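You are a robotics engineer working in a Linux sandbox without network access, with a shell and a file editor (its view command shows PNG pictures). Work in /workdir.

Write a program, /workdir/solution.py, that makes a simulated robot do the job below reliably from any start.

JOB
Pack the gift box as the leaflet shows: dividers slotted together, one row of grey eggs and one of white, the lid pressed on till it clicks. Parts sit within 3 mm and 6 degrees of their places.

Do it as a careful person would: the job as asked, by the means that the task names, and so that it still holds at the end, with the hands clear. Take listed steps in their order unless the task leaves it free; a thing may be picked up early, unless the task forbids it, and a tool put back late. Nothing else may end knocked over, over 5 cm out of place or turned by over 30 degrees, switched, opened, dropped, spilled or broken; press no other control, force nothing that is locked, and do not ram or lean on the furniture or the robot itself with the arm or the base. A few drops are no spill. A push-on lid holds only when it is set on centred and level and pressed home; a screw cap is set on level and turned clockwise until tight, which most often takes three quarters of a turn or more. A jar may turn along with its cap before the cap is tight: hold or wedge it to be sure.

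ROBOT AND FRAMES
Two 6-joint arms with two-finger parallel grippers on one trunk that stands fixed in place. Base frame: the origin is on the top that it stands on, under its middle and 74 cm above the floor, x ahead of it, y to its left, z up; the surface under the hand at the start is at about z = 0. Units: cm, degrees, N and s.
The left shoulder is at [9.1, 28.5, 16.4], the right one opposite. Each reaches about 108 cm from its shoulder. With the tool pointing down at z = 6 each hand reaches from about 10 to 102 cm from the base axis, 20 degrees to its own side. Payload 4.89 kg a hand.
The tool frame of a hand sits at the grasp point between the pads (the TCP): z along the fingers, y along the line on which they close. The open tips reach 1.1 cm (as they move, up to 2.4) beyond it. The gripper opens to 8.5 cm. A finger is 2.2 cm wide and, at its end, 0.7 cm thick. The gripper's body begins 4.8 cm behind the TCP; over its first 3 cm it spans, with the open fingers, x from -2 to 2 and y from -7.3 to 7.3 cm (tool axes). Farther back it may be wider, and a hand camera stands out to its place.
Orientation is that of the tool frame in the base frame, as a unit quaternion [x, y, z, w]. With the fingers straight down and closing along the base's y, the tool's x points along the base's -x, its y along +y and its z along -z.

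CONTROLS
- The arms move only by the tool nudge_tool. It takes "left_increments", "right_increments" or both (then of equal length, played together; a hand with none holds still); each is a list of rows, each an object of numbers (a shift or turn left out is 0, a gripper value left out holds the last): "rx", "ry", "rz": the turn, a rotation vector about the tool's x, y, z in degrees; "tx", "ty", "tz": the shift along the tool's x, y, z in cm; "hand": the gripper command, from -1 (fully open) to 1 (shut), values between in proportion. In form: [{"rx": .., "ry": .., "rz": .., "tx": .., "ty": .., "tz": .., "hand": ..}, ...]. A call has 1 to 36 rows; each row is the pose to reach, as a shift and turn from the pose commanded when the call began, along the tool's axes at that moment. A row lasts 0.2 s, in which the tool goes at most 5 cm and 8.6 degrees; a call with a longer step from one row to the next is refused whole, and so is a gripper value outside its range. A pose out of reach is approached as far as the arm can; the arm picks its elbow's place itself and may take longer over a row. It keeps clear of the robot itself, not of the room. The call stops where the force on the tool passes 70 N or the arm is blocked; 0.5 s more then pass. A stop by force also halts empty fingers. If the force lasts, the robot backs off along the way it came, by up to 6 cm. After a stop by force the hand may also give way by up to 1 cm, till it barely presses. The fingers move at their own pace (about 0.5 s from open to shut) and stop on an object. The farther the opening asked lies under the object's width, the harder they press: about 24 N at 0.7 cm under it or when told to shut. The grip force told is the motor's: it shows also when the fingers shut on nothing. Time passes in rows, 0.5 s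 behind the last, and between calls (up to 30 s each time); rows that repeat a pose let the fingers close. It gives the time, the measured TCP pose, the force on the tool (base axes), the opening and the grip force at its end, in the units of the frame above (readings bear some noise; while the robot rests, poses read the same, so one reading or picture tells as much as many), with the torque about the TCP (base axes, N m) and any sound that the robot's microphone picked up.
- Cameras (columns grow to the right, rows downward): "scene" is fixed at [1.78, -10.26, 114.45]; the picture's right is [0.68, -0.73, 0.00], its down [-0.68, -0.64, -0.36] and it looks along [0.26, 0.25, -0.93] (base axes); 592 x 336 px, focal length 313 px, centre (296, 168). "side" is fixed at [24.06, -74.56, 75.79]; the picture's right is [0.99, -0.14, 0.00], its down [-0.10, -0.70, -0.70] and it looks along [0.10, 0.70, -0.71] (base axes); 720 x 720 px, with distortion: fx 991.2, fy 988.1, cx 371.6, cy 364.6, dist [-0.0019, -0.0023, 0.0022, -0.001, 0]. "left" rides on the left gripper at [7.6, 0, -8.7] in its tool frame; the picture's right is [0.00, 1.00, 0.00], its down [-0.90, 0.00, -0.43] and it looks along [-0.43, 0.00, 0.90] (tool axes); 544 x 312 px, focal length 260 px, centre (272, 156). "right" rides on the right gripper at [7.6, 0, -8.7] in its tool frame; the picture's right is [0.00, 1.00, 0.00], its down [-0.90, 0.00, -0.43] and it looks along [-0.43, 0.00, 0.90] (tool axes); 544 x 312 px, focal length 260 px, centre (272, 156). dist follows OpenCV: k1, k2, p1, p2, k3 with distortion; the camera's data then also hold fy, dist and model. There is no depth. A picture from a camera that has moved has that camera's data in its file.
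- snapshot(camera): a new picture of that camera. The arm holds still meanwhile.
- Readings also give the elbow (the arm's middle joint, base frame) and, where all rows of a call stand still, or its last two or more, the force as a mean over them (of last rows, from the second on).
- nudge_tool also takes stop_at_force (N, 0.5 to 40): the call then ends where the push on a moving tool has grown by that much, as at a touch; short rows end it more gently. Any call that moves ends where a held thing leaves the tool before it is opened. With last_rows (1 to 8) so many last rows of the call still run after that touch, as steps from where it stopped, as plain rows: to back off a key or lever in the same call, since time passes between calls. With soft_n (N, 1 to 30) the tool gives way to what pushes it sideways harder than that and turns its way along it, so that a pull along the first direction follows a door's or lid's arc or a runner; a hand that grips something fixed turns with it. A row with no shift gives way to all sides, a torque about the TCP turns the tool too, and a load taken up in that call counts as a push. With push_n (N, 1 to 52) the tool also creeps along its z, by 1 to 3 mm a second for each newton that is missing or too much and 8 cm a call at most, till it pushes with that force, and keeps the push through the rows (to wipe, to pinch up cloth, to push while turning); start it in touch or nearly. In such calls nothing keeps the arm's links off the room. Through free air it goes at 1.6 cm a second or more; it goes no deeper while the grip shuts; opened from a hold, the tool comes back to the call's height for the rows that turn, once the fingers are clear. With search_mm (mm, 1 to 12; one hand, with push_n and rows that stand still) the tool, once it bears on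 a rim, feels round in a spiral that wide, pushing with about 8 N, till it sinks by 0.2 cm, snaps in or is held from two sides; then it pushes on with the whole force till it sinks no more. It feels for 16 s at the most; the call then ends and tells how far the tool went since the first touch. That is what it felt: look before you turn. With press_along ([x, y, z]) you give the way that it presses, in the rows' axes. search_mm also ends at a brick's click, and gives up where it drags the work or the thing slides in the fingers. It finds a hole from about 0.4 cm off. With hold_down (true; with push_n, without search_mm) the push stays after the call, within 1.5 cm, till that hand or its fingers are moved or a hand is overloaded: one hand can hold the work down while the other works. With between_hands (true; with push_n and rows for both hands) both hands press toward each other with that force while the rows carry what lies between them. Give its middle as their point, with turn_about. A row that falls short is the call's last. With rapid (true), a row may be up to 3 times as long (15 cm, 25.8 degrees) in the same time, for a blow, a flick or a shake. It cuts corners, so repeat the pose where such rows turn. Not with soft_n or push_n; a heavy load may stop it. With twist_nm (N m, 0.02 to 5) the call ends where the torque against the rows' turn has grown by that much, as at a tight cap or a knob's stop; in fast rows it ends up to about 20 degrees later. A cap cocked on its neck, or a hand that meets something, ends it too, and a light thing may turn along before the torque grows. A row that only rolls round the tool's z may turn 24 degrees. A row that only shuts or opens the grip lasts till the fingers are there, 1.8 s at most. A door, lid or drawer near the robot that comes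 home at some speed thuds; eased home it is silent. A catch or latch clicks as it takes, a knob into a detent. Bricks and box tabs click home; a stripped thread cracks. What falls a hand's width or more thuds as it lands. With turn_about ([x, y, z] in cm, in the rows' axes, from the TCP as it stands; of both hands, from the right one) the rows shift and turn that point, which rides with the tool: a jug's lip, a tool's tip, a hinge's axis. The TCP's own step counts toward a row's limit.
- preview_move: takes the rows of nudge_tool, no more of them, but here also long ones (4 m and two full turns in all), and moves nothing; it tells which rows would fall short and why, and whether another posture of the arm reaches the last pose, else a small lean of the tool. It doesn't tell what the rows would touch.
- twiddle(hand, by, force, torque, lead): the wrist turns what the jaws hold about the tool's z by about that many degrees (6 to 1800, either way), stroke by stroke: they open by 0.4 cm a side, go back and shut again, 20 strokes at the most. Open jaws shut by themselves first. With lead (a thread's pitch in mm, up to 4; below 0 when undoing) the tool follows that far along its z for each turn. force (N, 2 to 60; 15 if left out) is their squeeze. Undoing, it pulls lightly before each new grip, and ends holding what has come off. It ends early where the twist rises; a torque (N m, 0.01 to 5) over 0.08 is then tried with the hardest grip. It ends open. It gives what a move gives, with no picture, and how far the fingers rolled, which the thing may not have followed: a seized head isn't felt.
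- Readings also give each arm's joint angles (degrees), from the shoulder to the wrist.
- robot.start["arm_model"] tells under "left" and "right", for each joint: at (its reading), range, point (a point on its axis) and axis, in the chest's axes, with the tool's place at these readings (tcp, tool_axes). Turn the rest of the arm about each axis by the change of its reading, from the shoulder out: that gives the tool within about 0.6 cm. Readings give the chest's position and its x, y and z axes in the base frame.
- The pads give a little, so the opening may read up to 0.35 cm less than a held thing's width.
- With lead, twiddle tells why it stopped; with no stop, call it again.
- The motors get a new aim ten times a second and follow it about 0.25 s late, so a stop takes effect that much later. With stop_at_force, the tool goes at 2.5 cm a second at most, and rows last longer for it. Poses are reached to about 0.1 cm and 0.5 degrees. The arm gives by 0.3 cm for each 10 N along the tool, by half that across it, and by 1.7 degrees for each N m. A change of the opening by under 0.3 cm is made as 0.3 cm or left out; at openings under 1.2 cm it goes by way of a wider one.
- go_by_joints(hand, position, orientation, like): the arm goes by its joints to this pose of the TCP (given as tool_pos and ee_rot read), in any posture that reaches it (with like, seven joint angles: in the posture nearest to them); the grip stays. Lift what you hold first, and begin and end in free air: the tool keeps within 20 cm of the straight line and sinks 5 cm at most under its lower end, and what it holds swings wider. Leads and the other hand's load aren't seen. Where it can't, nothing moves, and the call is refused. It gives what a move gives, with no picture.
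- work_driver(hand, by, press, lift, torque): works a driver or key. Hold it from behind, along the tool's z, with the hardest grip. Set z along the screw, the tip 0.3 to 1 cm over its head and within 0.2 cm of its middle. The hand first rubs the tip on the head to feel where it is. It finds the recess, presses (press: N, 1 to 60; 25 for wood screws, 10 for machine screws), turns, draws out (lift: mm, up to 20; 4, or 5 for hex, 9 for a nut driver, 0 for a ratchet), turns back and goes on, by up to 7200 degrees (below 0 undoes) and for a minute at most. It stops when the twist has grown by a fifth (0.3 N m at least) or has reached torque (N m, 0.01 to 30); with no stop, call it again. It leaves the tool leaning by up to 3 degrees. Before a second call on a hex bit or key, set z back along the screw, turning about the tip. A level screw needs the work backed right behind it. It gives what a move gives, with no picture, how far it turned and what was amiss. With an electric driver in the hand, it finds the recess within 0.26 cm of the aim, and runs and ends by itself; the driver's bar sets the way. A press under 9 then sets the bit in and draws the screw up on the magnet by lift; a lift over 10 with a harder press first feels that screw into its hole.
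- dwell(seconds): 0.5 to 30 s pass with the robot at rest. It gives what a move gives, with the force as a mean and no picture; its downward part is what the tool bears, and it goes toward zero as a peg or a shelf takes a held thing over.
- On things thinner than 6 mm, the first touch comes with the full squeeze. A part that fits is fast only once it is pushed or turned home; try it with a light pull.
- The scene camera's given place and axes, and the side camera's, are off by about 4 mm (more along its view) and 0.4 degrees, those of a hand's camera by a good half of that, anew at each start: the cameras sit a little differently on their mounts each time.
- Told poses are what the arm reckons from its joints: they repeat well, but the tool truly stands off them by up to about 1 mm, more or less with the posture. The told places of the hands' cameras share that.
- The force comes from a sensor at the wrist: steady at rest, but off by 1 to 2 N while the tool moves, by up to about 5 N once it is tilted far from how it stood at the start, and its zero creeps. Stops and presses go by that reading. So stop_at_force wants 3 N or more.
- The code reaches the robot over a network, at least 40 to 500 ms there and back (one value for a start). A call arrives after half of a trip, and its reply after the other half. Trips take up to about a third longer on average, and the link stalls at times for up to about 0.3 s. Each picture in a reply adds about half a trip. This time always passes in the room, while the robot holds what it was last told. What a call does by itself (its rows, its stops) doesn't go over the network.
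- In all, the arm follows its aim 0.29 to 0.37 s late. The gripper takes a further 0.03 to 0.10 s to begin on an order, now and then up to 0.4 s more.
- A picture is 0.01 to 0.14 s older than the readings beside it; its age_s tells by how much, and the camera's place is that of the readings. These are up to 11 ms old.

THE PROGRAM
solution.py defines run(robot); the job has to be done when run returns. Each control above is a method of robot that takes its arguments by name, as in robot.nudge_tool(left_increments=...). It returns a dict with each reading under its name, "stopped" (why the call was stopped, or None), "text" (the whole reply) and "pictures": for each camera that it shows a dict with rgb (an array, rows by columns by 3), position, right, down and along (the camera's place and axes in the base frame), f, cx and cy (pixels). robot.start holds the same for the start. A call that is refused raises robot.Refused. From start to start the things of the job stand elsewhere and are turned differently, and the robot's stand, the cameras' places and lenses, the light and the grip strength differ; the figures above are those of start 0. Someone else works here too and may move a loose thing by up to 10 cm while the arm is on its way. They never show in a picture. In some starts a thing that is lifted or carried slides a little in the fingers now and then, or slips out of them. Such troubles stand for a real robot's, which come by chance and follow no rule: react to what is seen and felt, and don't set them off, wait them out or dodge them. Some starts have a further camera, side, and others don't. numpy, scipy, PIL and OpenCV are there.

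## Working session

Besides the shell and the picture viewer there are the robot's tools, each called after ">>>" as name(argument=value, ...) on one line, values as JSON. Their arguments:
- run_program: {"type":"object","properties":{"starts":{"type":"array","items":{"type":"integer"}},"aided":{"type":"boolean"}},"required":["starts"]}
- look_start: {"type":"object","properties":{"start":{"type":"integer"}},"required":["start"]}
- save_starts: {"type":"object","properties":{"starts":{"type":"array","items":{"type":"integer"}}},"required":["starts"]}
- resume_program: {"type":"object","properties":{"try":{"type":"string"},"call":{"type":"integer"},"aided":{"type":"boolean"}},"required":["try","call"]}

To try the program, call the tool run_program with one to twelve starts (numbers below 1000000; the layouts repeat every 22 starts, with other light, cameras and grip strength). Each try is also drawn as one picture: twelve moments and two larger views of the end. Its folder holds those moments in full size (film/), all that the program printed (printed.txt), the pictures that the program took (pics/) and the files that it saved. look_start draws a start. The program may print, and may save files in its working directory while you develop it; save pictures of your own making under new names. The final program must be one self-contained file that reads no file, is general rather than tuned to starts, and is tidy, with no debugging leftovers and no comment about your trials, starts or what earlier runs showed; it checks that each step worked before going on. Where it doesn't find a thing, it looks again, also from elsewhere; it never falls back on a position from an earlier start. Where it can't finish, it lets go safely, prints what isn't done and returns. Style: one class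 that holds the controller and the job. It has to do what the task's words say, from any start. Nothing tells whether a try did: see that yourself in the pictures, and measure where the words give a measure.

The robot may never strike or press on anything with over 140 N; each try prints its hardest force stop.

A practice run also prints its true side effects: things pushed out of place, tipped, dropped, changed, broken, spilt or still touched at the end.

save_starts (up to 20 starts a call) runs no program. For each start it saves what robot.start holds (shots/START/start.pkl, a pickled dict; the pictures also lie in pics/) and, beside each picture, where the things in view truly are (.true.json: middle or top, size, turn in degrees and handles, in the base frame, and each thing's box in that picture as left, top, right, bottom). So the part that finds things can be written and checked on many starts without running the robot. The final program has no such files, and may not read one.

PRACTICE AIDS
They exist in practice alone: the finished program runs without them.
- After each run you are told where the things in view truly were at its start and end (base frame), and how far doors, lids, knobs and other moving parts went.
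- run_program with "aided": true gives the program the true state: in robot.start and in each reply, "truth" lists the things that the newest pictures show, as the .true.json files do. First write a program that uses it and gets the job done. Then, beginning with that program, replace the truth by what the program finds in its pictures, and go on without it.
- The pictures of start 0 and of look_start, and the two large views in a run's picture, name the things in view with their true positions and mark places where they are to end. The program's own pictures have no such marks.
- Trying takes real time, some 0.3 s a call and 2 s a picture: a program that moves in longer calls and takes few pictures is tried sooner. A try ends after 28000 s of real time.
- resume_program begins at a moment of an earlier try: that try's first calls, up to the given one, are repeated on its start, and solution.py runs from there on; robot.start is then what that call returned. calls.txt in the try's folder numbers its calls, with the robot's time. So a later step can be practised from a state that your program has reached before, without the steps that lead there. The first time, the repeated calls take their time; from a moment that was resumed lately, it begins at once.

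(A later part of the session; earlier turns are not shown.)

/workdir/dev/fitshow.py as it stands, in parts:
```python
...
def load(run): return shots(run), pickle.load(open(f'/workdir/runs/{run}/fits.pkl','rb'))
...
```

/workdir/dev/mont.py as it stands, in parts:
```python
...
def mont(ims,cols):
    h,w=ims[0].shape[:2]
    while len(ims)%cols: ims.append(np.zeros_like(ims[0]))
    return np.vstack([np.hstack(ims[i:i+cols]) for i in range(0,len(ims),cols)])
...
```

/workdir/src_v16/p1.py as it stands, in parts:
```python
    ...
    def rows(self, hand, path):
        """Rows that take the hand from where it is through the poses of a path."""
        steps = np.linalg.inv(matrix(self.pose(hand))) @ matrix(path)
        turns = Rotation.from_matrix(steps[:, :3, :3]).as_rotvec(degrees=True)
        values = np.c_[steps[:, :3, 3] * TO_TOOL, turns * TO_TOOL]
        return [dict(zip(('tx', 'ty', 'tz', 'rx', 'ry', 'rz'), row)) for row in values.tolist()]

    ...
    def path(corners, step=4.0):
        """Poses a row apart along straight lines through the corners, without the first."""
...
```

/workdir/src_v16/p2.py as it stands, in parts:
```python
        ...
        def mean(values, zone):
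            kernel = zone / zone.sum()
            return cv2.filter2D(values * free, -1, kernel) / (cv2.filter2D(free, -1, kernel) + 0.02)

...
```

```bash
mkdir -p /workdir/dev/fin; cd /workdir/dev; cat > tj.py <<'EOF'
"""usage: one line per run: name; box x y yaw; long x y z yaw; short..; short..; 3 grey; 3 white; lid"""
import sys, numpy as np
w=lambda a,p:(a+p/2)%p-p/2
for line in sys.stdin:
    if not line.strip(): continue
    name,*parts=line.split(';'); P=[list(map(float,p.split())) for p in parts]
    bx,by,ba=P[0]; c,s=np.cos(np.radians(ba)),np.sin(np.radians(ba)); out=[]; rows={'g':set(),'w':set()}; worst=[0,0]
    for k,(x,y,z,a) in zip('lssgggwwwL',P[1:]):
        u,v=c*(x-bx)+s*(y-by),-s*(x-bx)+c*(y-by)
        if k=='l': sp=[(0,0,1.8)];t=0
        elif k=='s': sp=[(3.13,0,1.8),(-3.13,0,1.8)];t=90
        elif k=='L': sp=[(0,0,5.1)];t=0
        else: sp=[(i*6.26,j*2.62,2.65) for i in(-1,0,1) for j in(-1,1)];t=0; rows[k].add(np.sign(v))
        d=min(np.linalg.norm(np.subtract((u,v,z),q)) for q in sp); e=abs(w(a-ba-t,180))
        worst=np.maximum(worst,(d,e)); out.append(f'{k}{d:.2f}/{e:.0f}')
    print(name,*out,'rows ok' if len(rows['g'])==len(rows['w'])==1 and rows['g']!=rows['w'] else 'ROWS BAD','worst %.2f %.0f'%tuple(worst))
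EOF
cat > fin/a.txt <<'EOF'
100; 29.5 10.7 153; 29.6 10.8 1.8 -27; 32.3 9.3 1.8 -117; 26.8 12.2 1.8 -115; 28.3 8.3 2.7 -27; 33.7 5.6 2.7 154; 22.8 11.2 2.7 153; 30.7 13.0 2.7 149; 25.3 16.0 2.7 -28; 36.2 10.3 2.7 152; 29.5 10.7 5.1 -27
101; 27.2 5.4 -88; 27.2 5.4 1.8 -88; 27.3 2.2 1.8 -178; 27.1 8.5 1.8 -178; 29.9 5.6 2.7 92; 29.6 11.7 2.7 92; 30.2 -0.9 2.7 -92; 24.8 -0.9 2.7 92; 24.3 11.4 2.7 -88; 24.5 5.3 2.7 91; 27.2 5.4 5.1 -88
102; 35.0 2.3 101; 35.1 2.4 1.8 -79; 34.4 5.5 1.8 7; 35.7 -0.7 1.8 11; 36.5 9.0 2.7 -77; 38.9 -3.2 2.7 101; 37.6 2.8 2.7 102; 32.5 1.8 2.7 104; 33.6 -4.3 2.7 99; 31.1 8.0 2.7 -79; 35.0 2.3 5.1 -79
103; 32.5 -0.7 -95; 32.5 -0.8 1.8 -95; 32.2 -3.9 1.8 -2; 32.7 2.4 1.8 -4; 30.3 5.7 2.7 87; 29.8 -0.4 2.7 86; 29.2 -6.8 2.7 -93; 34.6 -7.2 2.7 -95; 35.1 -0.8 2.7 85; 35.6 5.2 2.7 -98; 32.5 -0.7 5.1 85
104; 30.3 5.4 -89; 30.3 5.4 1.8 -89; 30.4 2.3 1.8 -178; 30.2 8.6 1.8 -179; 33.1 -0.8 2.7 92; 32.8 11.7 2.7 -88; 33.1 5.5 2.7 92; 27.7 -0.8 2.7 93; 27.6 5.4 2.7 -88; 27.5 11.7 2.7 93; 30.3 5.4 5.1 91
105; 40.3 7.3 1; 40.3 7.3 1.8 1; 43.5 7.3 1.8 -91; 37.2 7.2 1.8 -89; 34.0 9.9 2.7 -179; 40.2 9.9 2.7 2; 46.4 10.0 2.7 -178; 40.4 4.6 2.7 2; 34.0 4.5 2.7 -179; 46.6 4.8 2.7 -176; 40.3 7.3 5.1 -179
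EOF
python3 tj.py < fin/a.txt
```

```text
100 l0.14/0 s0.02/0 s0.12/2 g0.08/0 g0.21/1 g0.08/0 w0.06/4 w0.23/1 w0.14/1 L0.00/0 rows ok worst 0.23 4
101 l0.00/0 s0.07/0 s0.03/0 g0.14/0 g0.07/0 g0.22/4 w0.07/0 w0.18/0 w0.10/1 L0.00/0 rows ok worst 0.22 4
102 l0.14/0 s0.13/4 s0.13/0 g0.14/2 g0.20/0 g0.06/1 w0.09/3 w0.07/2 w0.15/0 L0.00/0 rows ok worst 0.20 4
103 l0.10/0 s0.09/3 s0.08/1 g0.16/2 g0.13/1 g0.18/2 w0.07/0 w0.14/0 w0.13/3 L0.00/0 rows ok worst 0.18 3
104 l0.00/0 s0.05/1 s0.08/0 g0.09/1 g0.05/1 g0.19/1 w0.15/2 w0.11/1 w0.12/2 L0.00/0 rows ok worst 0.19 2
105 l0.00/0 s0.09/2 s0.05/0 g0.10/0 g0.08/1 g0.13/1 w0.11/1 w0.12/0 w0.05/3 L0.00/0 rows ok worst 0.13 3
```

View /workdir/runs/025_start103/film.png

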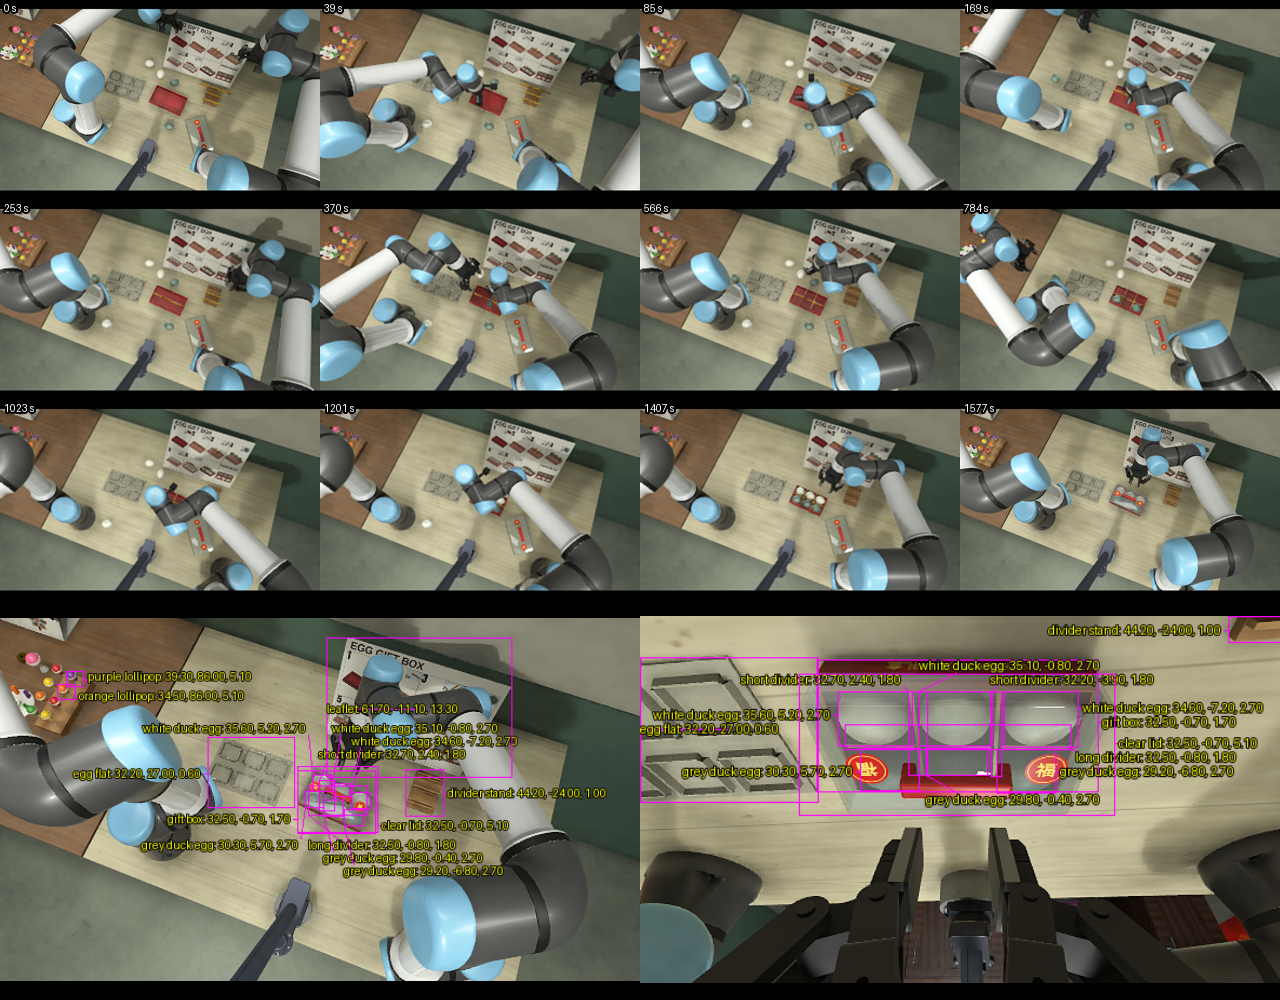

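```bash
cd /workdir; head -5 runs/025_start103/calls.txt | cut -c1-300; grep -n -i -E "short|block|snap|click|thud" runs/025_start103/calls.txt | cut -c1-300 | head -20; for s in 100 101 102 103 104 105; do echo $s $(grep -c -i -E "snap(s|ped| )|click" runs/025_start$s/calls.txt); done
```

```text
1 1.4 s nudge_tool
2 3.6 s nudge_tool
3 6.0 s nudge_tool
4 6.3 s snapshot
5 9.1 s nudge_tool
4:4 6.3 s snapshot
6:6 9.4 s snapshot
8:8 12.9 s snapshot
10:10 15.8 s snapshot
12:12 19.3 s snapshot
14:14 23.6 s snapshot
16:16 28.5 s snapshot
18:18 33.4 s snapshot
20:20 39.6 s snapshot
23:23 49.2 s snapshot
26:26 57.0 s snapshot
29:29 67.1 s snapshot
32:32 75.0 s snapshot
34:34 79.3 s snapshot
36:36 85.1 s snapshot
39:39 110.1 s snapshot
41:41 114.2 s snapshot
43:43 119.4 s snapshot
46:46 147.0 s snapshot
48:48 151.2 s snapshot
100 175
101 159
102 175
103 182
104 159
105 195
```

>>> run_program(starts=[106,107,108,109,110,111,112,113], aided=false)

```text
start 106: the program ran to its end; ended at 1237 s after 496 calls; force stops 0; side effects: none; picture: runs/026_start106/film.png
truly, at the start (base frame, cm): gift box middle [21.8, 1.4, 1.7], turned 21.0 degrees; long divider middle [43.2, -23.4, 2.4], turned -88.0 degrees; short divider middle [34.8, -23.7, 2.4], turned -88.0 degrees; short divider middle [39.0, -23.6, 2.4], turned -88.0 degrees; grey duck egg middle [50.3, 26.0, 2.3], turned 53.0 degrees; grey duck egg middle [41.7, 7.0, 2.3], turned -43.0 degrees; grey duck egg middle [35.5, 46.8, 2.3], turned 162.0 degrees; white duck egg middle [14.3, 18.3, 2.3], turned -132.0 degrees; white duck egg middle [54.8, 36.7, 2.3], turned 109.0 degrees; white duck egg middle [19.0, 26.8, 2.3], turned 167.0 degrees; clear lid middle [11.6, -24.9, 3.1], turned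 1.0 degrees; leaflet middle [62.7, -2.4, 13.3], turned -87.0 degrees; divider stand middle [39.0, -23.6, 1.0], turned -88.0 degrees; egg flat middle [32.2, 27.0, 0.6], turned -90.0 degrees
truly, at the end (base frame, cm): gift box middle [21.9, 1.5, 1.7], turned 21.0 degrees; long divider middle [21.9, 1.6, 1.8], turned -159.0 degrees; short divider middle [19.0, 0.5, 1.8], turned -69.0 degrees; short divider middle [24.9, 2.7, 1.8], turned -70.0 degrees; grey duck egg middle [16.9, -3.3, 2.7], turned 21.0 degrees; grey duck egg middle [28.7, 1.3, 2.7], turned 21.0 degrees; grey duck egg middle [22.9, -0.9, 2.7], turned -158.0 degrees; white duck egg middle [15.1, 1.7, 2.7], turned 22.0 degrees; white duck egg middle [26.8, 6.2, 2.7], turned 22.0 degrees; white duck egg middle [20.8, 4.0, 2.7], turned -162.0 degrees; clear lid middle [21.9, 1.5, 5.1], turned 21.0 degrees; divider stand middle [39.0, -23.6, 1.0], turned -88.0 degrees; egg flat middle [32.2, 27.0, 0.6], turned -90.0 degrees; leaflet middle [62.7, -2.4, 13.3], turned -87.0 degrees

start 107: the program ran to its end; ended at 1168 s after 500 calls; force stops 0; side effects: none; picture: runs/026_start107/film.png
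truly, at the start (base frame, cm): gift box middle [37.8, -3.1, 1.7], turned 177.0 degrees; long divider middle [46.7, -25.5, 2.4], turned -67.0 degrees; short divider middle [39.0, -28.8, 2.4], turned -67.0 degrees; short divider middle [42.8, -27.2, 2.4], turned -67.0 degrees; grey duck egg middle [28.5, 39.9, 2.3], turned -87.0 degrees; grey duck egg middle [45.4, 19.2, 2.3], turned 112.0 degrees; grey duck egg middle [53.8, 22.5, 2.3], turned 117.0 degrees; white duck egg middle [20.1, -8.7, 2.3], turned 81.0 degrees; white duck egg middle [24.2, 9.8, 2.7], turned -60.0 degrees; white duck egg middle [46.8, 9.6, 2.3], turned 144.0 degrees; clear lid middle [24.4, -30.1, 3.1], turned 115.0 degrees; leaflet middle [63.9, -8.1, 13.3], turned -90.0 degrees; divider stand middle [42.8, -27.2, 1.0], turned -67.0 degrees; egg flat middle [28.2, 17.4, 0.6], turned -92.0 degrees
truly, at the end (base frame, cm): gift box middle [37.8, -3.1, 1.7], turned 178.0 degrees; long divider middle [37.9, -3.1, 1.8], turned -2.0 degrees; short divider middle [34.8, -3.0, 1.8], turned -92.0 degrees; short divider middle [41.0, -3.2, 1.8], turned -93.0 degrees; grey duck egg middle [44.2, -0.6, 2.7], turned 0.0 degrees; grey duck egg middle [31.7, -0.1, 2.7], turned 176.0 degrees; grey duck egg middle [38.0, -0.4, 2.7], turned 178.0 degrees; white duck egg middle [37.8, -5.8, 2.7], turned 0.0 degrees; white duck egg middle [31.6, -5.4, 2.7], turned -3.0 degrees; white duck egg middle [44.0, -5.9, 2.7], turned -179.0 degrees; clear lid middle [37.8, -3.1, 5.1], turned 178.0 degrees; divider stand middle [42.8, -27.2, 1.0], turned -67.0 degrees; leaflet middle [63.9, -8.1, 13.3], turned -90.0 degrees; egg flat middle [28.2, 17.4, 0.6], turned -92.0 degrees; purple lollipop middle [39.3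, 86.0, 5.1], turned -90.0 degrees; orange lollipop middle [34.5, 86.0, 5.1], turned -90.0 degrees

start 108: the program ran to its end; ended at 1571 s after 584 calls; force stops 0; side effects: none; picture: runs/026_start108/film.png
truly, at the start (base frame, cm): gift box middle [21.4, -3.4, 1.7], turned 63.0 degrees; long divider middle [48.0, -23.4, 2.4], turned -63.0 degrees; short divider middle [40.5, -27.2, 2.4], turned -63.0 degrees; short divider middle [44.3, -25.3, 2.4], turned -63.0 degrees; grey duck egg middle [47.2, 21.7, 2.3], turned 52.0 degrees; grey duck egg middle [46.1, -2.0, 2.3], turned -91.0 degrees; grey duck egg middle [36.8, 3.9, 2.3], turned -21.0 degrees; white duck egg middle [36.7, -4.4, 2.3], turned 97.0 degrees; white duck egg middle [49.4, 34.8, 2.3], turned 101.0 degrees; white duck egg middle [15.7, 21.6, 2.3], turned -127.0 degrees; clear lid middle [22.9, -29.5, 3.1], turned -61.0 degrees; leaflet middle [64.0, -3.4, 13.3], turned -89.0 degrees; divider stand middle [44.3, -25.3, 1.0], turned -63.0 degrees
truly, at the end (base frame, cm): gift box middle [21.3, -3.2, 1.7], turned 63.0 degrees; long divider middle [21.3, -3.3, 1.8], turned -117.0 degrees; short divider middle [19.8, -6.1, 1.8], turned -26.0 degrees; short divider middle [22.7, -0.5, 1.8], turned -27.0 degrees; grey duck egg middle [20.8, -9.9, 2.7], turned 63.0 degrees; grey duck egg middle [26.6, 1.1, 2.7], turned -118.0 degrees; grey duck egg middle [23.7, -4.5, 2.7], turned 66.0 degrees; white duck egg middle [21.8, 3.6, 2.7], turned -118.0 degrees; white duck egg middle [18.9, -2.1, 2.7], turned -119.0 degrees; white duck egg middle [16.1, -7.6, 2.7], turned -119.0 degrees; clear lid middle [21.3, -3.2, 5.1], turned -118.0 degrees; egg flat middle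 [32.2, 27.0, 0.6], turned -90.0 degrees; divider stand middle [44.2, -25.4, 1.0], turned -63.0 degrees
Setback: the white egg was moved.

start 109: the program ran to its end; ended at 1530 s after 629 calls; force stops 0; side effects: none; picture: runs/026_start109/film.png
truly, at the start (base frame, cm): gift box middle [38.9, 1.7, 1.7], turned 22.0 degrees; long divider middle [48.5, -27.4, 2.4], turned -65.0 degrees; short divider middle [40.9, -31.0, 2.4], turned -65.0 degrees; short divider middle [44.7, -29.2, 2.4], turned -65.0 degrees; grey duck egg middle [30.8, 44.3, 2.3], turned 144.0 degrees; grey duck egg middle [14.9, 9.4, 2.3], turned -22.0 degrees; grey duck egg middle [43.7, 17.5, 2.3], turned -155.0 degrees; white duck egg middle [23.1, -2.2, 2.3], turned 79.0 degrees; white duck egg middle [17.1, 27.8, 2.3], turned -160.0 degrees; white duck egg middle [51.0, 35.3, 2.3], turned -95.0 degrees; clear lid middle [17.0, -21.6, 3.1], turned 22.0 degrees; leaflet middle [64.1, 0.0, 13.3], turned -90.0 degrees; divider stand middle [44.7, -29.2, 1.0], turned -65.0 degrees; egg flat middle [32.2, 27.0, 0.6], turned -90.0 degrees
truly, at the end (base frame, cm): gift box middle [38.8, 1.9, 1.7], turned 22.0 degrees; long divider middle [38.9, 1.9, 1.8], turned 22.0 degrees; short divider middle [41.8, 3.1, 1.8], turned -68.0 degrees; short divider middle [36.0, 0.7, 1.8], turned -67.0 degrees; grey duck egg middle [37.9, 4.4, 2.7], turned -157.0 degrees; grey duck egg middle [43.7, 6.7, 2.7], turned 22.0 degrees; grey duck egg middle [32.0, 2.0, 2.7], turned -158.0 degrees; white duck egg middle [34.0, -2.9, 2.7], turned 21.0 degrees; white duck egg middle [45.6, 1.8, 2.7], turned -162.0 degrees; white duck egg middle [39.9, -0.6, 2.7], turned -156.0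 degrees; clear lid middle [38.8, 1.9, 5.1], turned 22.0 degrees; leaflet middle [64.1, 0.0, 13.3], turned -90.0 degrees; divider stand middle [44.6, -29.2, 1.0], turned -65.0 degrees; egg flat middle [32.2, 27.0, 0.6], turned -90.0 degrees
Setback: the white egg slipped out of the right hand.

start 110: the program ran to its end; ended at 1706 s after 605 calls; force stops 0; side effects: none; picture: runs/026_start110/film.png
truly, at the start (base frame, cm): gift box middle [30.4, 0.1, 1.7], turned 103.0 degrees; long divider middle [48.9, -25.0, 2.4], turned -87.0 degrees; short divider middle [40.5, -25.4, 2.4], turned -87.0 degrees; short divider middle [44.7, -25.2, 2.4], turned -87.0 degrees; grey duck egg middle [34.9, 40.1, 2.3], turned -92.0 degrees; grey duck egg middle [45.5, 26.6, 2.3], turned 21.0 degrees; white duck egg middle [21.4, 45.3, 2.3], turned -128.0 degrees; white duck egg middle [16.9, 16.0, 2.3], turned 25.0 degrees; white duck egg middle [44.7, 5.4, 2.3], turned 56.0 degrees; clear lid middle [15.2, -26.8, 3.1], turned 163.0 degrees; leaflet middle [64.1, 0.0, 13.3], turned -90.0 degrees; divider stand middle [44.7, -25.2, 1.0], turned -87.0 degrees
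truly, at the end (base frame, cm): gift box middle [30.5, 0.2, 1.7], turned 104.0 degrees; long divider middle [30.5, 0.2, 1.8], turned -76.0 degrees; short divider middle [29.8, 3.3, 1.8], turned -172.0 degrees; short divider middle [31.3, -2.9, 1.8], turned -166.0 degrees; grey duck egg middle [34.6, -5.3, 2.7], turned -77.0 degrees; grey duck egg middle [31.7, 7.0, 2.7], turned 105.0 degrees; grey duck egg middle [33.1, 0.8, 2.7], turned 101.0 degrees; white duck egg middle [28.0, -0.4, 2.7], turned -79.0 degrees; white duck egg middle [29.4, -6.5, 2.7], turned 103.0 degrees; white duck egg middle [26.4, 5.8, 2.7], turned 107.0 degrees; clear lid middle [30.5, 0.2, 5.1], turned 104.0 degrees; egg flat middle [32.2, 27.0, 0.6], turned -90.0 degrees; divider stand middle [44.9, -25.2, 1.0], turned -86.0 degrees; leaflet middle [64.1, 0.0, 13.3], turned -90.0 degrees
Setback: the long divider slipped out of the right hand.
Setback: the short divider slipped out of the right hand.

start 111: the program ran to its end; ended at 1312 s after 494 calls; force stops 0; side effects: none; picture: runs/026_start111/film.png
truly, at the start (base frame, cm): gift box middle [28.3, -1.4, 1.7], turned 2.0 degrees; long divider middle [44.3, -29.5, 2.4], turned -90.0 degrees; short divider middle [35.9, -29.5, 2.4], turned -90.0 degrees; short divider middle [40.1, -29.5, 2.4], turned -90.0 degrees; grey duck egg middle [39.9, 25.4, 2.3], turned 89.0 degrees; grey duck egg middle [27.0, 39.6, 2.3], turned 31.0 degrees; grey duck egg middle [10.6, -7.8, 2.3], turned -10.0 degrees; white duck egg middle [43.3, 21.6, 2.3], turned -57.0 degrees; white duck egg middle [44.0, 34.5, 2.3], turned 26.0 degrees; white duck egg middle [36.0, -14.1, 2.3], turned -46.0 degrees; clear lid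 middle [16.4, -24.7, 3.1], turned -29.0 degrees; leaflet middle [58.6, -2.7, 13.3], turned -89.0 degrees; divider stand middle [40.1, -29.5, 1.0], turned -90.0 degrees; egg flat middle [27.2, 22.0, 0.6], turned -90.0 degrees
truly, at the end (base frame, cm): gift box middle [28.2, -1.2, 1.7], turned 2.0 degrees; long divider middle [28.3, -1.2, 1.8], turned -179.0 degrees; short divider middle [25.1, -1.3, 1.8], turned -88.0 degrees; short divider middle [31.4, -1.1, 1.8], turned -88.0 degrees; grey duck egg middle [28.4, -3.8, 2.7], turned 1.0 degrees; grey duck egg middle [34.5, -3.7, 2.7], turned 5.0 degrees; grey duck egg middle [22.0, -4.0, 2.7], turned 2.0 degrees; white duck egg middle [34.3, 1.7, 2.7], turned 3.0 degrees; white duck egg middle [28.1, 1.5, 2.7], turned 1.0 degrees; white duck egg middle [21.9, 1.3, 2.7], turned 2.0 degrees; clear lid middle [28.2, -1.2, 5.1], turned 1.0 degrees; divider stand middle [40.1, -29.5, 1.0], turned -90.0 degrees; leaflet middle [58.6, -2.7, 13.3], turned -89.0 degrees; egg flat middle [27.2, 22.0, 0.6], turned -90.0 degrees

start 112: the program ran to its end; ended at 1319 s after 533 calls; force stops 0; side effects: none; picture: runs/026_start112/film.png
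truly, at the start (base frame, cm): gift box middle [39.0, -0.1, 1.7], turned 87.0 degrees; long divider middle [50.4, -20.6, 2.4], turned -101.0 degrees; short divider middle [42.1, -19.0, 2.4], turned -101.0 degrees; short divider middle [46.2, -19.8, 2.4], turned -101.0 degrees; grey duck egg middle [28.0, 28.0, 2.7], turned 28.0 degrees; grey duck egg middle [50.1, 33.3, 2.3], turned -168.0 degrees; grey duck egg middle [48.8, 21.1, 2.3], turned 85.0 degrees; white duck egg middle [25.9, 2.3, 2.3], turned -21.0 degrees; white duck egg middle [34.3, 44.3, 2.3], turned 149.0 degrees; white duck egg middle [18.8, 10.7, 2.3], turned -26.0 degrees; clear lid middle [20.9, -23.4, 3.1], turned 30.0 degrees; leaflet middle [64.4, 5.3, 13.3], turned -90.0 degrees; divider stand middle [46.2, -19.8, 1.0], turned -101.0 degrees; egg flat middle [32.2, 27.0, 0.6], turned -90.0 degrees
truly, at the end (base frame, cm): gift box middle [38.8, 0.0, 1.7], turned 86.0 degrees; long divider middle [38.8, 0.0, 1.8], turned -94.0 degrees; short divider middle [39.0, 3.1, 1.8], turned 176.0 degrees; short divider middle [38.6, -3.1, 1.8], turned 176.0 degrees; grey duck egg middle [36.6, 6.3, 2.7], turned 85.0 degrees; grey duck egg middle [35.6, -6.1, 2.7], turned -94.0 degrees; grey duck egg middle [36.2, 0.2, 2.7], turned 87.0 degrees; white duck egg middle [41.9, 6.0, 2.7], turned -92.0 degrees; white duck egg middle [41.5, -0.1, 2.7], turned 86.0 degrees; white duck egg middle [41.0, -6.5, 2.7], turned -94.0 degrees; clear lid middle [38.8, 0.0, 5.1], turned 86.0 degrees; divider stand middle [46.3, -19.8, 1.0], turned -101.0 degrees; egg flat middle [32.2, 27.0, 0.6], turned -90.0 degrees; leaflet middle [64.4, 5.3, 13.3], turned -90.0 degrees
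Setback: the long divider slipped out of the right hand.

start 113: the program ran to its end; ended at 1211 s after 504 calls; force stops 0; side effects: none; picture: runs/026_start113/film.png
truly, at the start (base frame, cm): gift box middle [33.4, -4.1, 1.7], turned 178.0 degrees; long divider middle [49.0, -31.8, 2.4], turned -88.0 degrees; short divider middle [40.6, -32.1, 2.4], turned -88.0 degrees; short divider middle [44.8, -32.0, 2.4], turned -88.0 degrees; grey duck egg middle [11.9, 23.1, 2.3], turned 127.0 degrees; grey duck egg middle [43.3, 35.4, 2.3], turned 123.0 degrees; grey duck egg middle [18.7, 3.2, 2.3], turned 86.0 degrees; white duck egg middle [47.5, 6.7, 2.3], turned -17.0 degrees; white duck egg middle [10.9, 8.5, 2.3], turned -77.0 degrees; white duck egg middle [33.5, -25.0, 2.3], turned -6.0 degrees; clear lid middle [25.4, -40.1, 3.1], turned -40.0 degrees; leaflet middle [63.7, -7.1, 13.3], turned -93.0 degrees; divider stand middle [44.8, -32.0, 1.0], turned -88.0 degrees; egg flat middle [32.2, 17.0, 0.6], turned -90.0 degrees
truly, at the end (base frame, cm): gift box middle [33.6, -4.1, 1.7], turned 178.0 degrees; long divider middle [33.5, -4.1, 1.8], turned -2.0 degrees; short divider middle [30.4, -4.1, 1.8], turned -92.0 degrees; short divider middle [36.6, -4.2, 1.8], turned -92.0 degrees; grey duck egg middle [33.5, -1.5, 2.7], turned 179.0 degrees; grey duck egg middle [27.4, -1.2, 2.7], turned 179.0 degrees; grey duck egg middle [40.0, -1.7, 2.7], turned -4.0 degrees; white duck egg middle [39.7, -7.0, 2.7], turned 0.0 degrees; white duck egg middle [33.5, -6.8, 2.7], turned 0.0 degrees; white duck egg middle [27.2, -6.5, 2.7], turned -2.0 degrees; clear lid middle [33.6, -4.1, 5.1], turned -2.0 degrees; divider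 stand middle [44.8, -32.0, 1.0], turned -88.0 degrees; leaflet middle [63.7, -7.1, 13.3], turned -93.0 degrees; egg flat middle [32.2, 17.0, 0.6], turned -90.0 degrees
```

```bash
cd /workdir/dev; cat > fin/b.txt <<'EOF'
106; 21.9 1.5 21; 21.9 1.6 1.8 -159; 19.0 0.5 1.8 -69; 24.9 2.7 1.8 -70; 16.9 -3.3 2.7 21; 28.7 1.3 2.7 21; 22.9 -0.9 2.7 -158; 15.1 1.7 2.7 22; 26.8 6.2 2.7 22; 20.8 4.0 2.7 -162; 21.9 1.5 5.1 21
107; 37.8 -3.1 178; 37.9 -3.1 1.8 -2; 34.8 -3.0 1.8 -92; 41.0 -3.2 1.8 -93; 44.2 -0.6 2.7 0; 31.7 -0.1 2.7 176; 38.0 -0.4 2.7 178; 37.8 -5.8 2.7 0; 31.6 -5.4 2.7 -3; 44.0 -5.9 2.7 -179; 37.8 -3.1 5.1 178
108; 21.3 -3.2 63; 21.3 -3.3 1.8 -117; 19.8 -6.1 1.8 -26; 22.7 -0.5 1.8 -27; 20.8 -9.9 2.7 63; 26.6 1.1 2.7 -118; 23.7 -4.5 2.7 66; 21.8 3.6 2.7 -118; 18.9 -2.1 2.7 -119; 16.1 -7.6 2.7 -119; 21.3 -3.2 5.1 -118
109; 38.8 1.9 22; 38.9 1.9 1.8 22; 41.8 3.1 1.8 -68; 36.0 0.7 1.8 -67; 37.9 4.4 2.7 -157; 43.7 6.7 2.7 22; 32.0 2.0 2.7 -158; 34.0 -2.9 2.7 21; 45.6 1.8 2.7 -162; 39.9 -0.6 2.7 -156; 38.8 1.9 5.1 22
110; 30.5 0.2 104; 30.5 0.2 1.8 -76; 29.8 3.3 1.8 -172; 31.3 -2.9 1.8 -166; 34.6 -5.3 2.7 -77; 31.7 7.0 2.7 105; 33.1 0.8 2.7 101; 28.0 -0.4 2.7 -79; 29.4 -6.5 2.7 103; 26.4 5.8 2.7 107; 30.5 0.2 5.1 104
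111; 28.2 -1.2 2; 28.3 -1.2 1.8 -179; 25.1 -1.3 1.8 -88; 31.4 -1.1 1.8 -88; 28.4 -3.8 2.7 1; 34.5 -3.7 2.7 5; 22.0 -4.0 2.7 2; 34.3 1.7 2.7 3; 28.1 1.5 2.7 1; 21.9 1.3 2.7 2; 28.2 -1.2 5.1 1
112; 38.8 0.0 86; 38.8 0.0 1.8 -94; 39.0 3.1 1.8 176; 38.6 -3.1 1.8 176; 36.6 6.3 2.7 85; 35.6 -6.1 2.7 -94; 36.2 0.2 2.7 87; 41.9 6.0 2.7 -92; 41.5 -0.1 2.7 86; 41.0 -6.5 2.7 -94; 38.8 0.0 5.1 86
113; 33.6 -4.1 178; 33.5 -4.1 1.8 -2; 30.4 -4.1 1.8 -92; 36.6 -4.2 1.8 -92; 33.5 -1.5 2.7 179; 27.4 -1.2 2.7 179; 40.0 -1.7 2.7 -4; 39.7 -7.0 2.7 0; 33.5 -6.8 2.7 0; 27.2 -6.5 2.7 -2; 33.6 -4.1 5.1 -2
EOF
python3 tj.py < fin/b.txt
```

```text
106 l0.10/0 s0.12/0 s0.11/1 g0.15/0 g0.05/0 g0.09/1 w0.05/1 w0.05/1 w0.18/3 L0.00/0 rows ok worst 0.18 3
107 l0.10/0 s0.13/0 s0.07/1 g0.12/2 g0.18/2 g0.14/0 w0.13/2 w0.19/1 w0.07/3 L0.00/0 rows ok worst 0.19 3
108 l0.10/0 s0.14/1 s0.09/0 g0.08/0 g0.16/1 g0.14/3 w0.06/1 w0.12/2 w0.06/2 L0.00/1 rows ok worst 0.16 3
109 l0.10/0 s0.10/0 s0.11/1 g0.12/1 g0.10/0 g0.05/0 w0.06/1 w0.05/4 w0.15/2 L0.00/0 rows ok worst 0.15 4
110 l0.00/0 s0.09/6 s0.08/0 g0.09/1 g0.20/1 g0.08/3 w0.07/3 w0.09/1 w0.17/3 L0.00/0 rows ok worst 0.20 6
111 l0.10/1 s0.03/0 s0.07/0 g0.12/1 g0.12/3 g0.07/0 w0.10/1 w0.10/1 w0.12/0 L0.00/1 rows ok worst 0.12 3
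112 l0.00/0 s0.03/0 s0.03/0 g0.14/1 g0.16/0 g0.05/1 w0.09/2 w0.13/0 w0.09/0 L0.00/0 rows ok worst 0.16 2
113 l0.10/0 s0.13/0 s0.13/0 g0.20/1 g0.09/1 g0.07/2 w0.10/2 w0.10/2 w0.07/0 L0.00/0 rows ok worst 0.20 2
```

View /workdir/runs/026_start110/film.png

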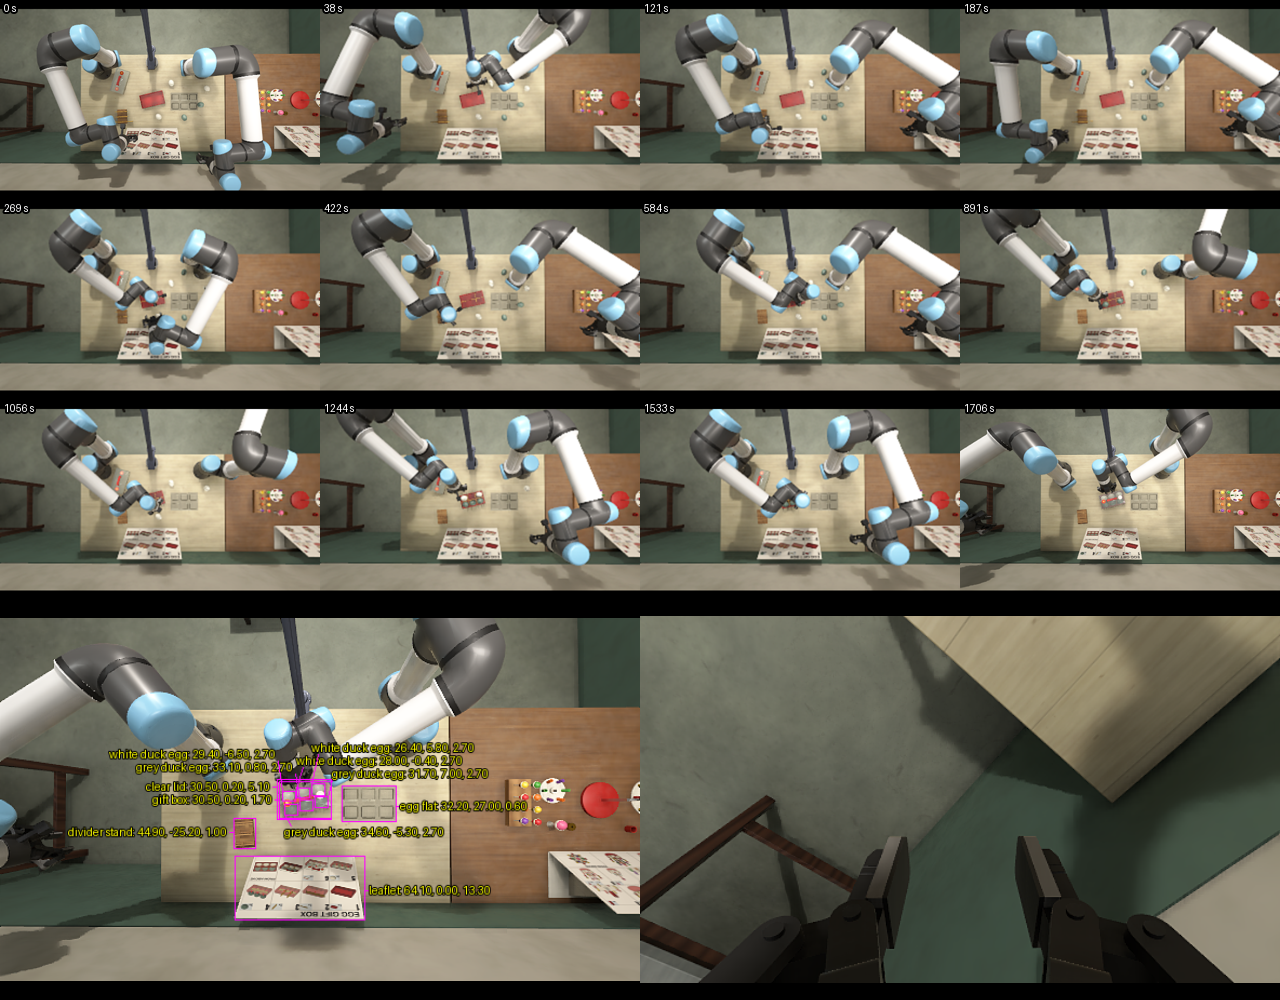

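```bash
cd /workdir; ls runs/026_start110/pics | head -8; ls runs/026_start110/pics | wc -l; cat runs/026_start110/pics/$(ls runs/026_start110/pics | grep json | sed -n 30p); cat dev/mont.py; cat src/dbg.py
```

```text
000_left.json
000_left.png
000_right.json
000_right.png
000_scene.json
000_scene.png
000_side.json
000_side.png
386
{"position": [62.22, -28.93, 30.78], "right": [-0.2759, -0.9612, -0.0016], "down": [-0.7641, 0.2182, 0.6072], "along": [-0.5833, 0.1688, -0.7946], "f": 260.3, "cx": 272.0, "cy": 156.0, "age_s": 0.026}import pickle,sys,cv2,numpy as np
def mont(ims,cols):
    h,w=ims[0].shape[:2]
    while len(ims)%cols: ims.append(np.zeros_like(ims[0]))
    return np.vstack([np.hstack(ims[i:i+cols]) for i in range(0,len(ims),cols)])
if __name__=='__main__':
    cam=sys.argv[1]; a,b=int(sys.argv[2]),int(sys.argv[3]); cols=int(sys.argv[4]); sc=float(sys.argv[5])
    ims=[]
    for s in range(a,b):
        d=pickle.load(open(f'shots/{s}/start.pkl','rb'))
        im=cv2.resize(d['pictures'][cam]['rgb'][...,::-1],None,fx=sc,fy=sc,interpolation=cv2.INTER_AREA).copy()
        cv2.putText(im,str(s),(5,20),0,0.7,(0,255,255),2)
        ims.append(im)
    cv2.imwrite(sys.argv[6],mont(ims,cols))


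# ---- debugging layer (not part of the final program)
import pickle, traceback, time
KIND = {'long divider': 'long', 'short divider': 'short', 'grey duck egg': 'grey', 'white duck egg': 'white', 'clear lid': 'lid', 'gift box': 'box', 'leaflet': 'leaflet'}
def true_thing(t):
    k = KIND.get(t['name'])
    if k is None: return None
    p = np.r_[t['centre'], t['yaw'], 0, 0].astype(float)
    if k == 'box': p[2] -= 1.7
    if k == 'lid': p[2] -= 3.1
    if k in EGGS and p[2] < 2.35: p[2] = 2.25
    if k == 'leaflet': p = compose(p + (0, 0, -p[2], 90, 0, 0), (-9.65, 0, 0, 0, 0, 0))
    return SimpleNamespace(kind=k, pose=p, tilt=t['tilt'])
class Spy:
    def __init__(s, robot): s.r = robot; s.start = robot.start; s.Refused = robot.Refused; s.calls = 0
    def snapshot(s, camera): s.calls += 1; s.last = s.r.snapshot(camera=camera); return s.last
    def nudge_tool(s, **k): s.calls += 1; return s.r.nudge_tool(**k)
    def preview_move(s, **k): s.calls += 1; return s.r.preview_move(**k)
F = lambda v, n=2: '[' + ' '.join(f'{x:.{n}f}' for x in v) + ']'
class Logged(Packer):
    def __init__(self, robot):
        super().__init__(Spy(robot)); self.shots = []; self.log = open('log.txt', 'w'); self.stack = []; self.truth = []; self.fits = []
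    def say(self, *a): print(f"{self.reading['time']:6.1f} c{self.robot.calls} p{len(self.shots) - 1}", *a, file=self.log, flush=True)
    def look(self, hand):
        q = super().look(hand); r = self.robot.last
        p = dict(r['pictures'][hand]); p['png'] = cv2.imencode('.png', p.pop('rgb'))[1]
        q.truth = self.truth = [t for t in map(true_thing, r.get('truth') or []) if t]; q.index = len(self.shots)
        p.update(label='/'.join(self.stack[-2:]), hand=hand, reading={**{k: v for k, v in self.reading.items() if k not in ('pictures', 'text')}, 'truth': r.get('truth')},
                 load=self.load[hand] and (self.load[hand].kind, self.load[hand].grip), loads={h: l and vars(l).copy() for h, l in self.load.items()}, tint=self.tint[hand])
        self.shots.append(p); return q
    def error(self, kind, pose, pictures=None):
        T = [t for t in ([t for p in pictures for t in p.truth] if pictures else self.truth) if t.kind == kind]
        if not T: return ''
        t = min(T, key=lambda t: apart(t.pose, pose)); tp = t.pose.copy(); tp[3] = pose[3] + wrap(tp[3] - pose[3], 180)
        return 'err ' + F(relative(tp, pose)[:4]) + f' tilt {t.tilt}'
    def true_off(self, kind, spot):
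        b = [t for t in self.truth if t.kind == 'box']; T = [t for t in self.truth if t.kind == kind]
        if not b or not T: return ''
        place = compose(facing(b[0].pose, self.box.pose), spot); t = min(T, key=lambda t: apart(t.pose, place))
        return F(relative(place, facing(t.pose, place))[:4])
    def track(self, pictures, thing, freedom):
        before = thing.pose.copy(); ok = super().track(pictures, thing, freedom); pose, support = self.last_fit.pose, self.last_fit.support
        self.fits.append(dict(pics=[p.index for p in pictures], poses=[p.pose for p in pictures], kind=thing.kind, before=before, freedom=freedom, pose=pose, support=support, mount=dict(self.mount), where='/'.join(self.stack[-2:])))
        self.say('   ', '/'.join(self.stack[-2:]), thing.kind, f'n{len(pictures)}', 'OK' if ok else 'NO', f'{support:.2f}', F(pose, 1), self.error(thing.kind, pose, pictures)); return ok
    def locate(self, pictures, kind, masks):
        f = super().locate(pictures, kind, masks)
        if f:
            self.fits.append(dict(pics=[p.index for p in pictures], poses=[p.pose for p in pictures], kind=kind, before=f.pose, freedom=FALLEN, pose=f.pose, support=f.support, mount=dict(self.mount), where='/'.join(self.stack[-2:])))
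            self.say('   ', 'locate', kind, f'n{len(pictures)}', f'{f.support:.2f} {f.merit:.2f}', F(f.pose, 1), self.error(kind, f.pose, pictures))
        return f
    def fit(self, *a, **k):
        self.last_plain = super().fit(*a, **k); return self.last_plain
    def best_fit(self, *a, **k):
        self.last_fit = super().best_fit(*a, **k); return self.last_fit
    def follow(self, hand, path, **o):
        start = self.pose(hand)
        try: return super().follow(hand, path, **o)
        except RuntimeError as e:
            if 'short' in str(e) and 'fell' in str(e):
                here = self.pose(hand); st = self.opening(hand), self.load[hand]; k = np.linalg.norm(path[:, :3] - here[:3], axis=1).argmin(); P = path[k:k + 3]
                self.say('    SHORT', hand, 'from', F(start, 0), 'to', F(path[-1], 0), 'at', F(here, 0), 'other', F(self.pose(OTHER[hand]), 0), 'own', F(self.own_room(hand, P, *st)), 'shared', F(self.shared_room(hand, P, *st, self.pose(OTHER[hand]))),
                         self.reading[hand + '_joint angles'], self.reading[OTHER[hand] + '_joint angles'], repr(self.reading['text'][:300]))
            raise
    def nudge(self, hand, rows, **o):
        r = super().nudge(hand, rows, **o)
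        if r or self.reading.get('heard'): self.say('    stop', self.stack[-1:], hand, o, F(self.pose(hand)), self.reading.get('heard', ''), '' if not r or 'as much as was asked' in r else r[:110])
        return r
def wrapped(name, after=None):
    def method(self, *a, **k):
        self.stack.append(name); t0 = time.process_time()
        try:
            r = getattr(Packer, name)(self, *a, **k)
            if after: self.say(name, after(self, r, *a), f'cpu {time.process_time() - t0:.0f}')
            return r
        except (RuntimeError, self.robot.Refused) as e:
            if not hasattr(e, 'told'): e.told = 1; self.say('SETBACK in', self.stack, e)
            raise
        finally: self.stack.pop()
    setattr(Logged, name, method)
wrapped('find_slope', lambda s, r, e: f'{r} {F(e.pose, 1)} {s.error(e.kind, e.pose)}')
for name in ('select', 'study', 'measure', 'align', 'approach', 'free_hands', 'set_right', 'hook_in'): wrapped(name)
wrapped('survey', lambda s, r: F(s.leaflet.pose, 1) if s.leaflet else 'NO LEAFLET')
wrapped('calibrate', lambda s, r, h: f'{h} {F(s.box.pose)} {s.error("box", s.box.pose)} {F(pose_of(s.mount[h]))} support {s.last_plain.support:.2f}')
wrapped('take_stock', lambda s, r, p, *a: ''.join(f'\n        {t.kind} {F(t.pose, 1)} {s.error(t.kind, t.pose, p)}' for t in s.things))
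wrapped('choose', lambda s, r, *a: f'{r.thing.kind} {r.hand} grip {F(r.grip, 1)} play {r.play} cost {r.cost:.1f} direct {r.direct}')
wrapped('grasp', lambda s, r, p: f'opening {s.opening(p.hand)} {F(s.load[p.hand].grip)}')
wrapped('hand_over', lambda s, r, h: f'{F(s.pose(h), 0)} {F(s.pose(r), 0)}')
wrapped('lift', lambda s, r, h: f'opening {s.opening(h)}')
wrapped('lower', lambda s, r, h, spot: f'{r} off {F(relative(compose(s.box.pose, spot), s.held(h).pose))}')
wrapped('misfit', lambda s, r, t, spot: f'{t.kind} {r:.2f} {F(relative(compose(s.box.pose, spot), t.pose))} true {s.true_off(t.kind, spot)}')
wrapped('fill', lambda s, r, k, spot: f'======== {k} {spot[:2]} {r}')
def run(robot):
    p = Logged(robot)
    try: p.pack()
    finally: pickle.dump(p.shots, open('shots.pkl', 'wb')); pickle.dump(p.fits, open('fits.pkl', 'wb'))
```

```bash
cd /workdir; cat > dev/boxtop.py <<'EOF'
import sys,glob,json,cv2,numpy as np
sys.path.insert(0,'/workdir/dev')
from mont import mont
run=sys.argv[1]; bx,by,ba=map(float,sys.argv[2:5]); lo,hi=int(sys.argv[5]),int(sys.argv[6]); out=sys.argv[7]
c,s=np.cos(np.radians(ba)),np.sin(np.radians(ba)); k=12
u,v=np.meshgrid(np.arange(-10.5,10.5,1/k),np.arange(6.5,-6.5,-1/k))
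P=np.dstack([bx+c*u-s*v,by+s*u+c*v,np.full(u.shape,3.2)]); ims=[]
for f in sorted(glob.glob(f'runs/{run}/pics/*.json')):
    n=int(f.split('/')[-1].split('_')[0])
    if not lo<=n<=hi or 'scene' in f or 'side' in f: continue
    j=json.load(open(f)); d=P-j['position']; z=d@j['along']
    x=d@j['right']/z*j['f']+j['cx']-.5; y=d@j['down']/z*j['f']+j['cy']-.5
    inside=((x>0)&(x<544)&(y>0)&(y<312)&(z>0)).mean()
    if inside<0.7 or z.mean()>36: continue
    im=cv2.remap(cv2.imread(f[:-4]+'png'),x.astype('f4'),y.astype('f4'),cv2.INTER_CUBIC)
    cv2.putText(im,f.split('/')[-1][:-5],(2,12),0,0.45,(0,255,0),1); ims.append(im)
print(len(ims)); cv2.imwrite(out,mont(ims,6))
EOF
python3 dev/boxtop.py 026_start110 30.5 0.2 104 0 999 dev/m1.png; ls runs/026_start110/pics | tail -3
```

```text
115
660_left.png
665_left.json
665_left.png
```

```bash
cd /workdir; python3 dev/boxtop.py 026_start110 30.5 0.2 104 150 440 dev/m1.png;  python3 dev/boxtop.py 026_start110 30.5 0.2 104 441 700 dev/m2.png
```

```text
47
53
```

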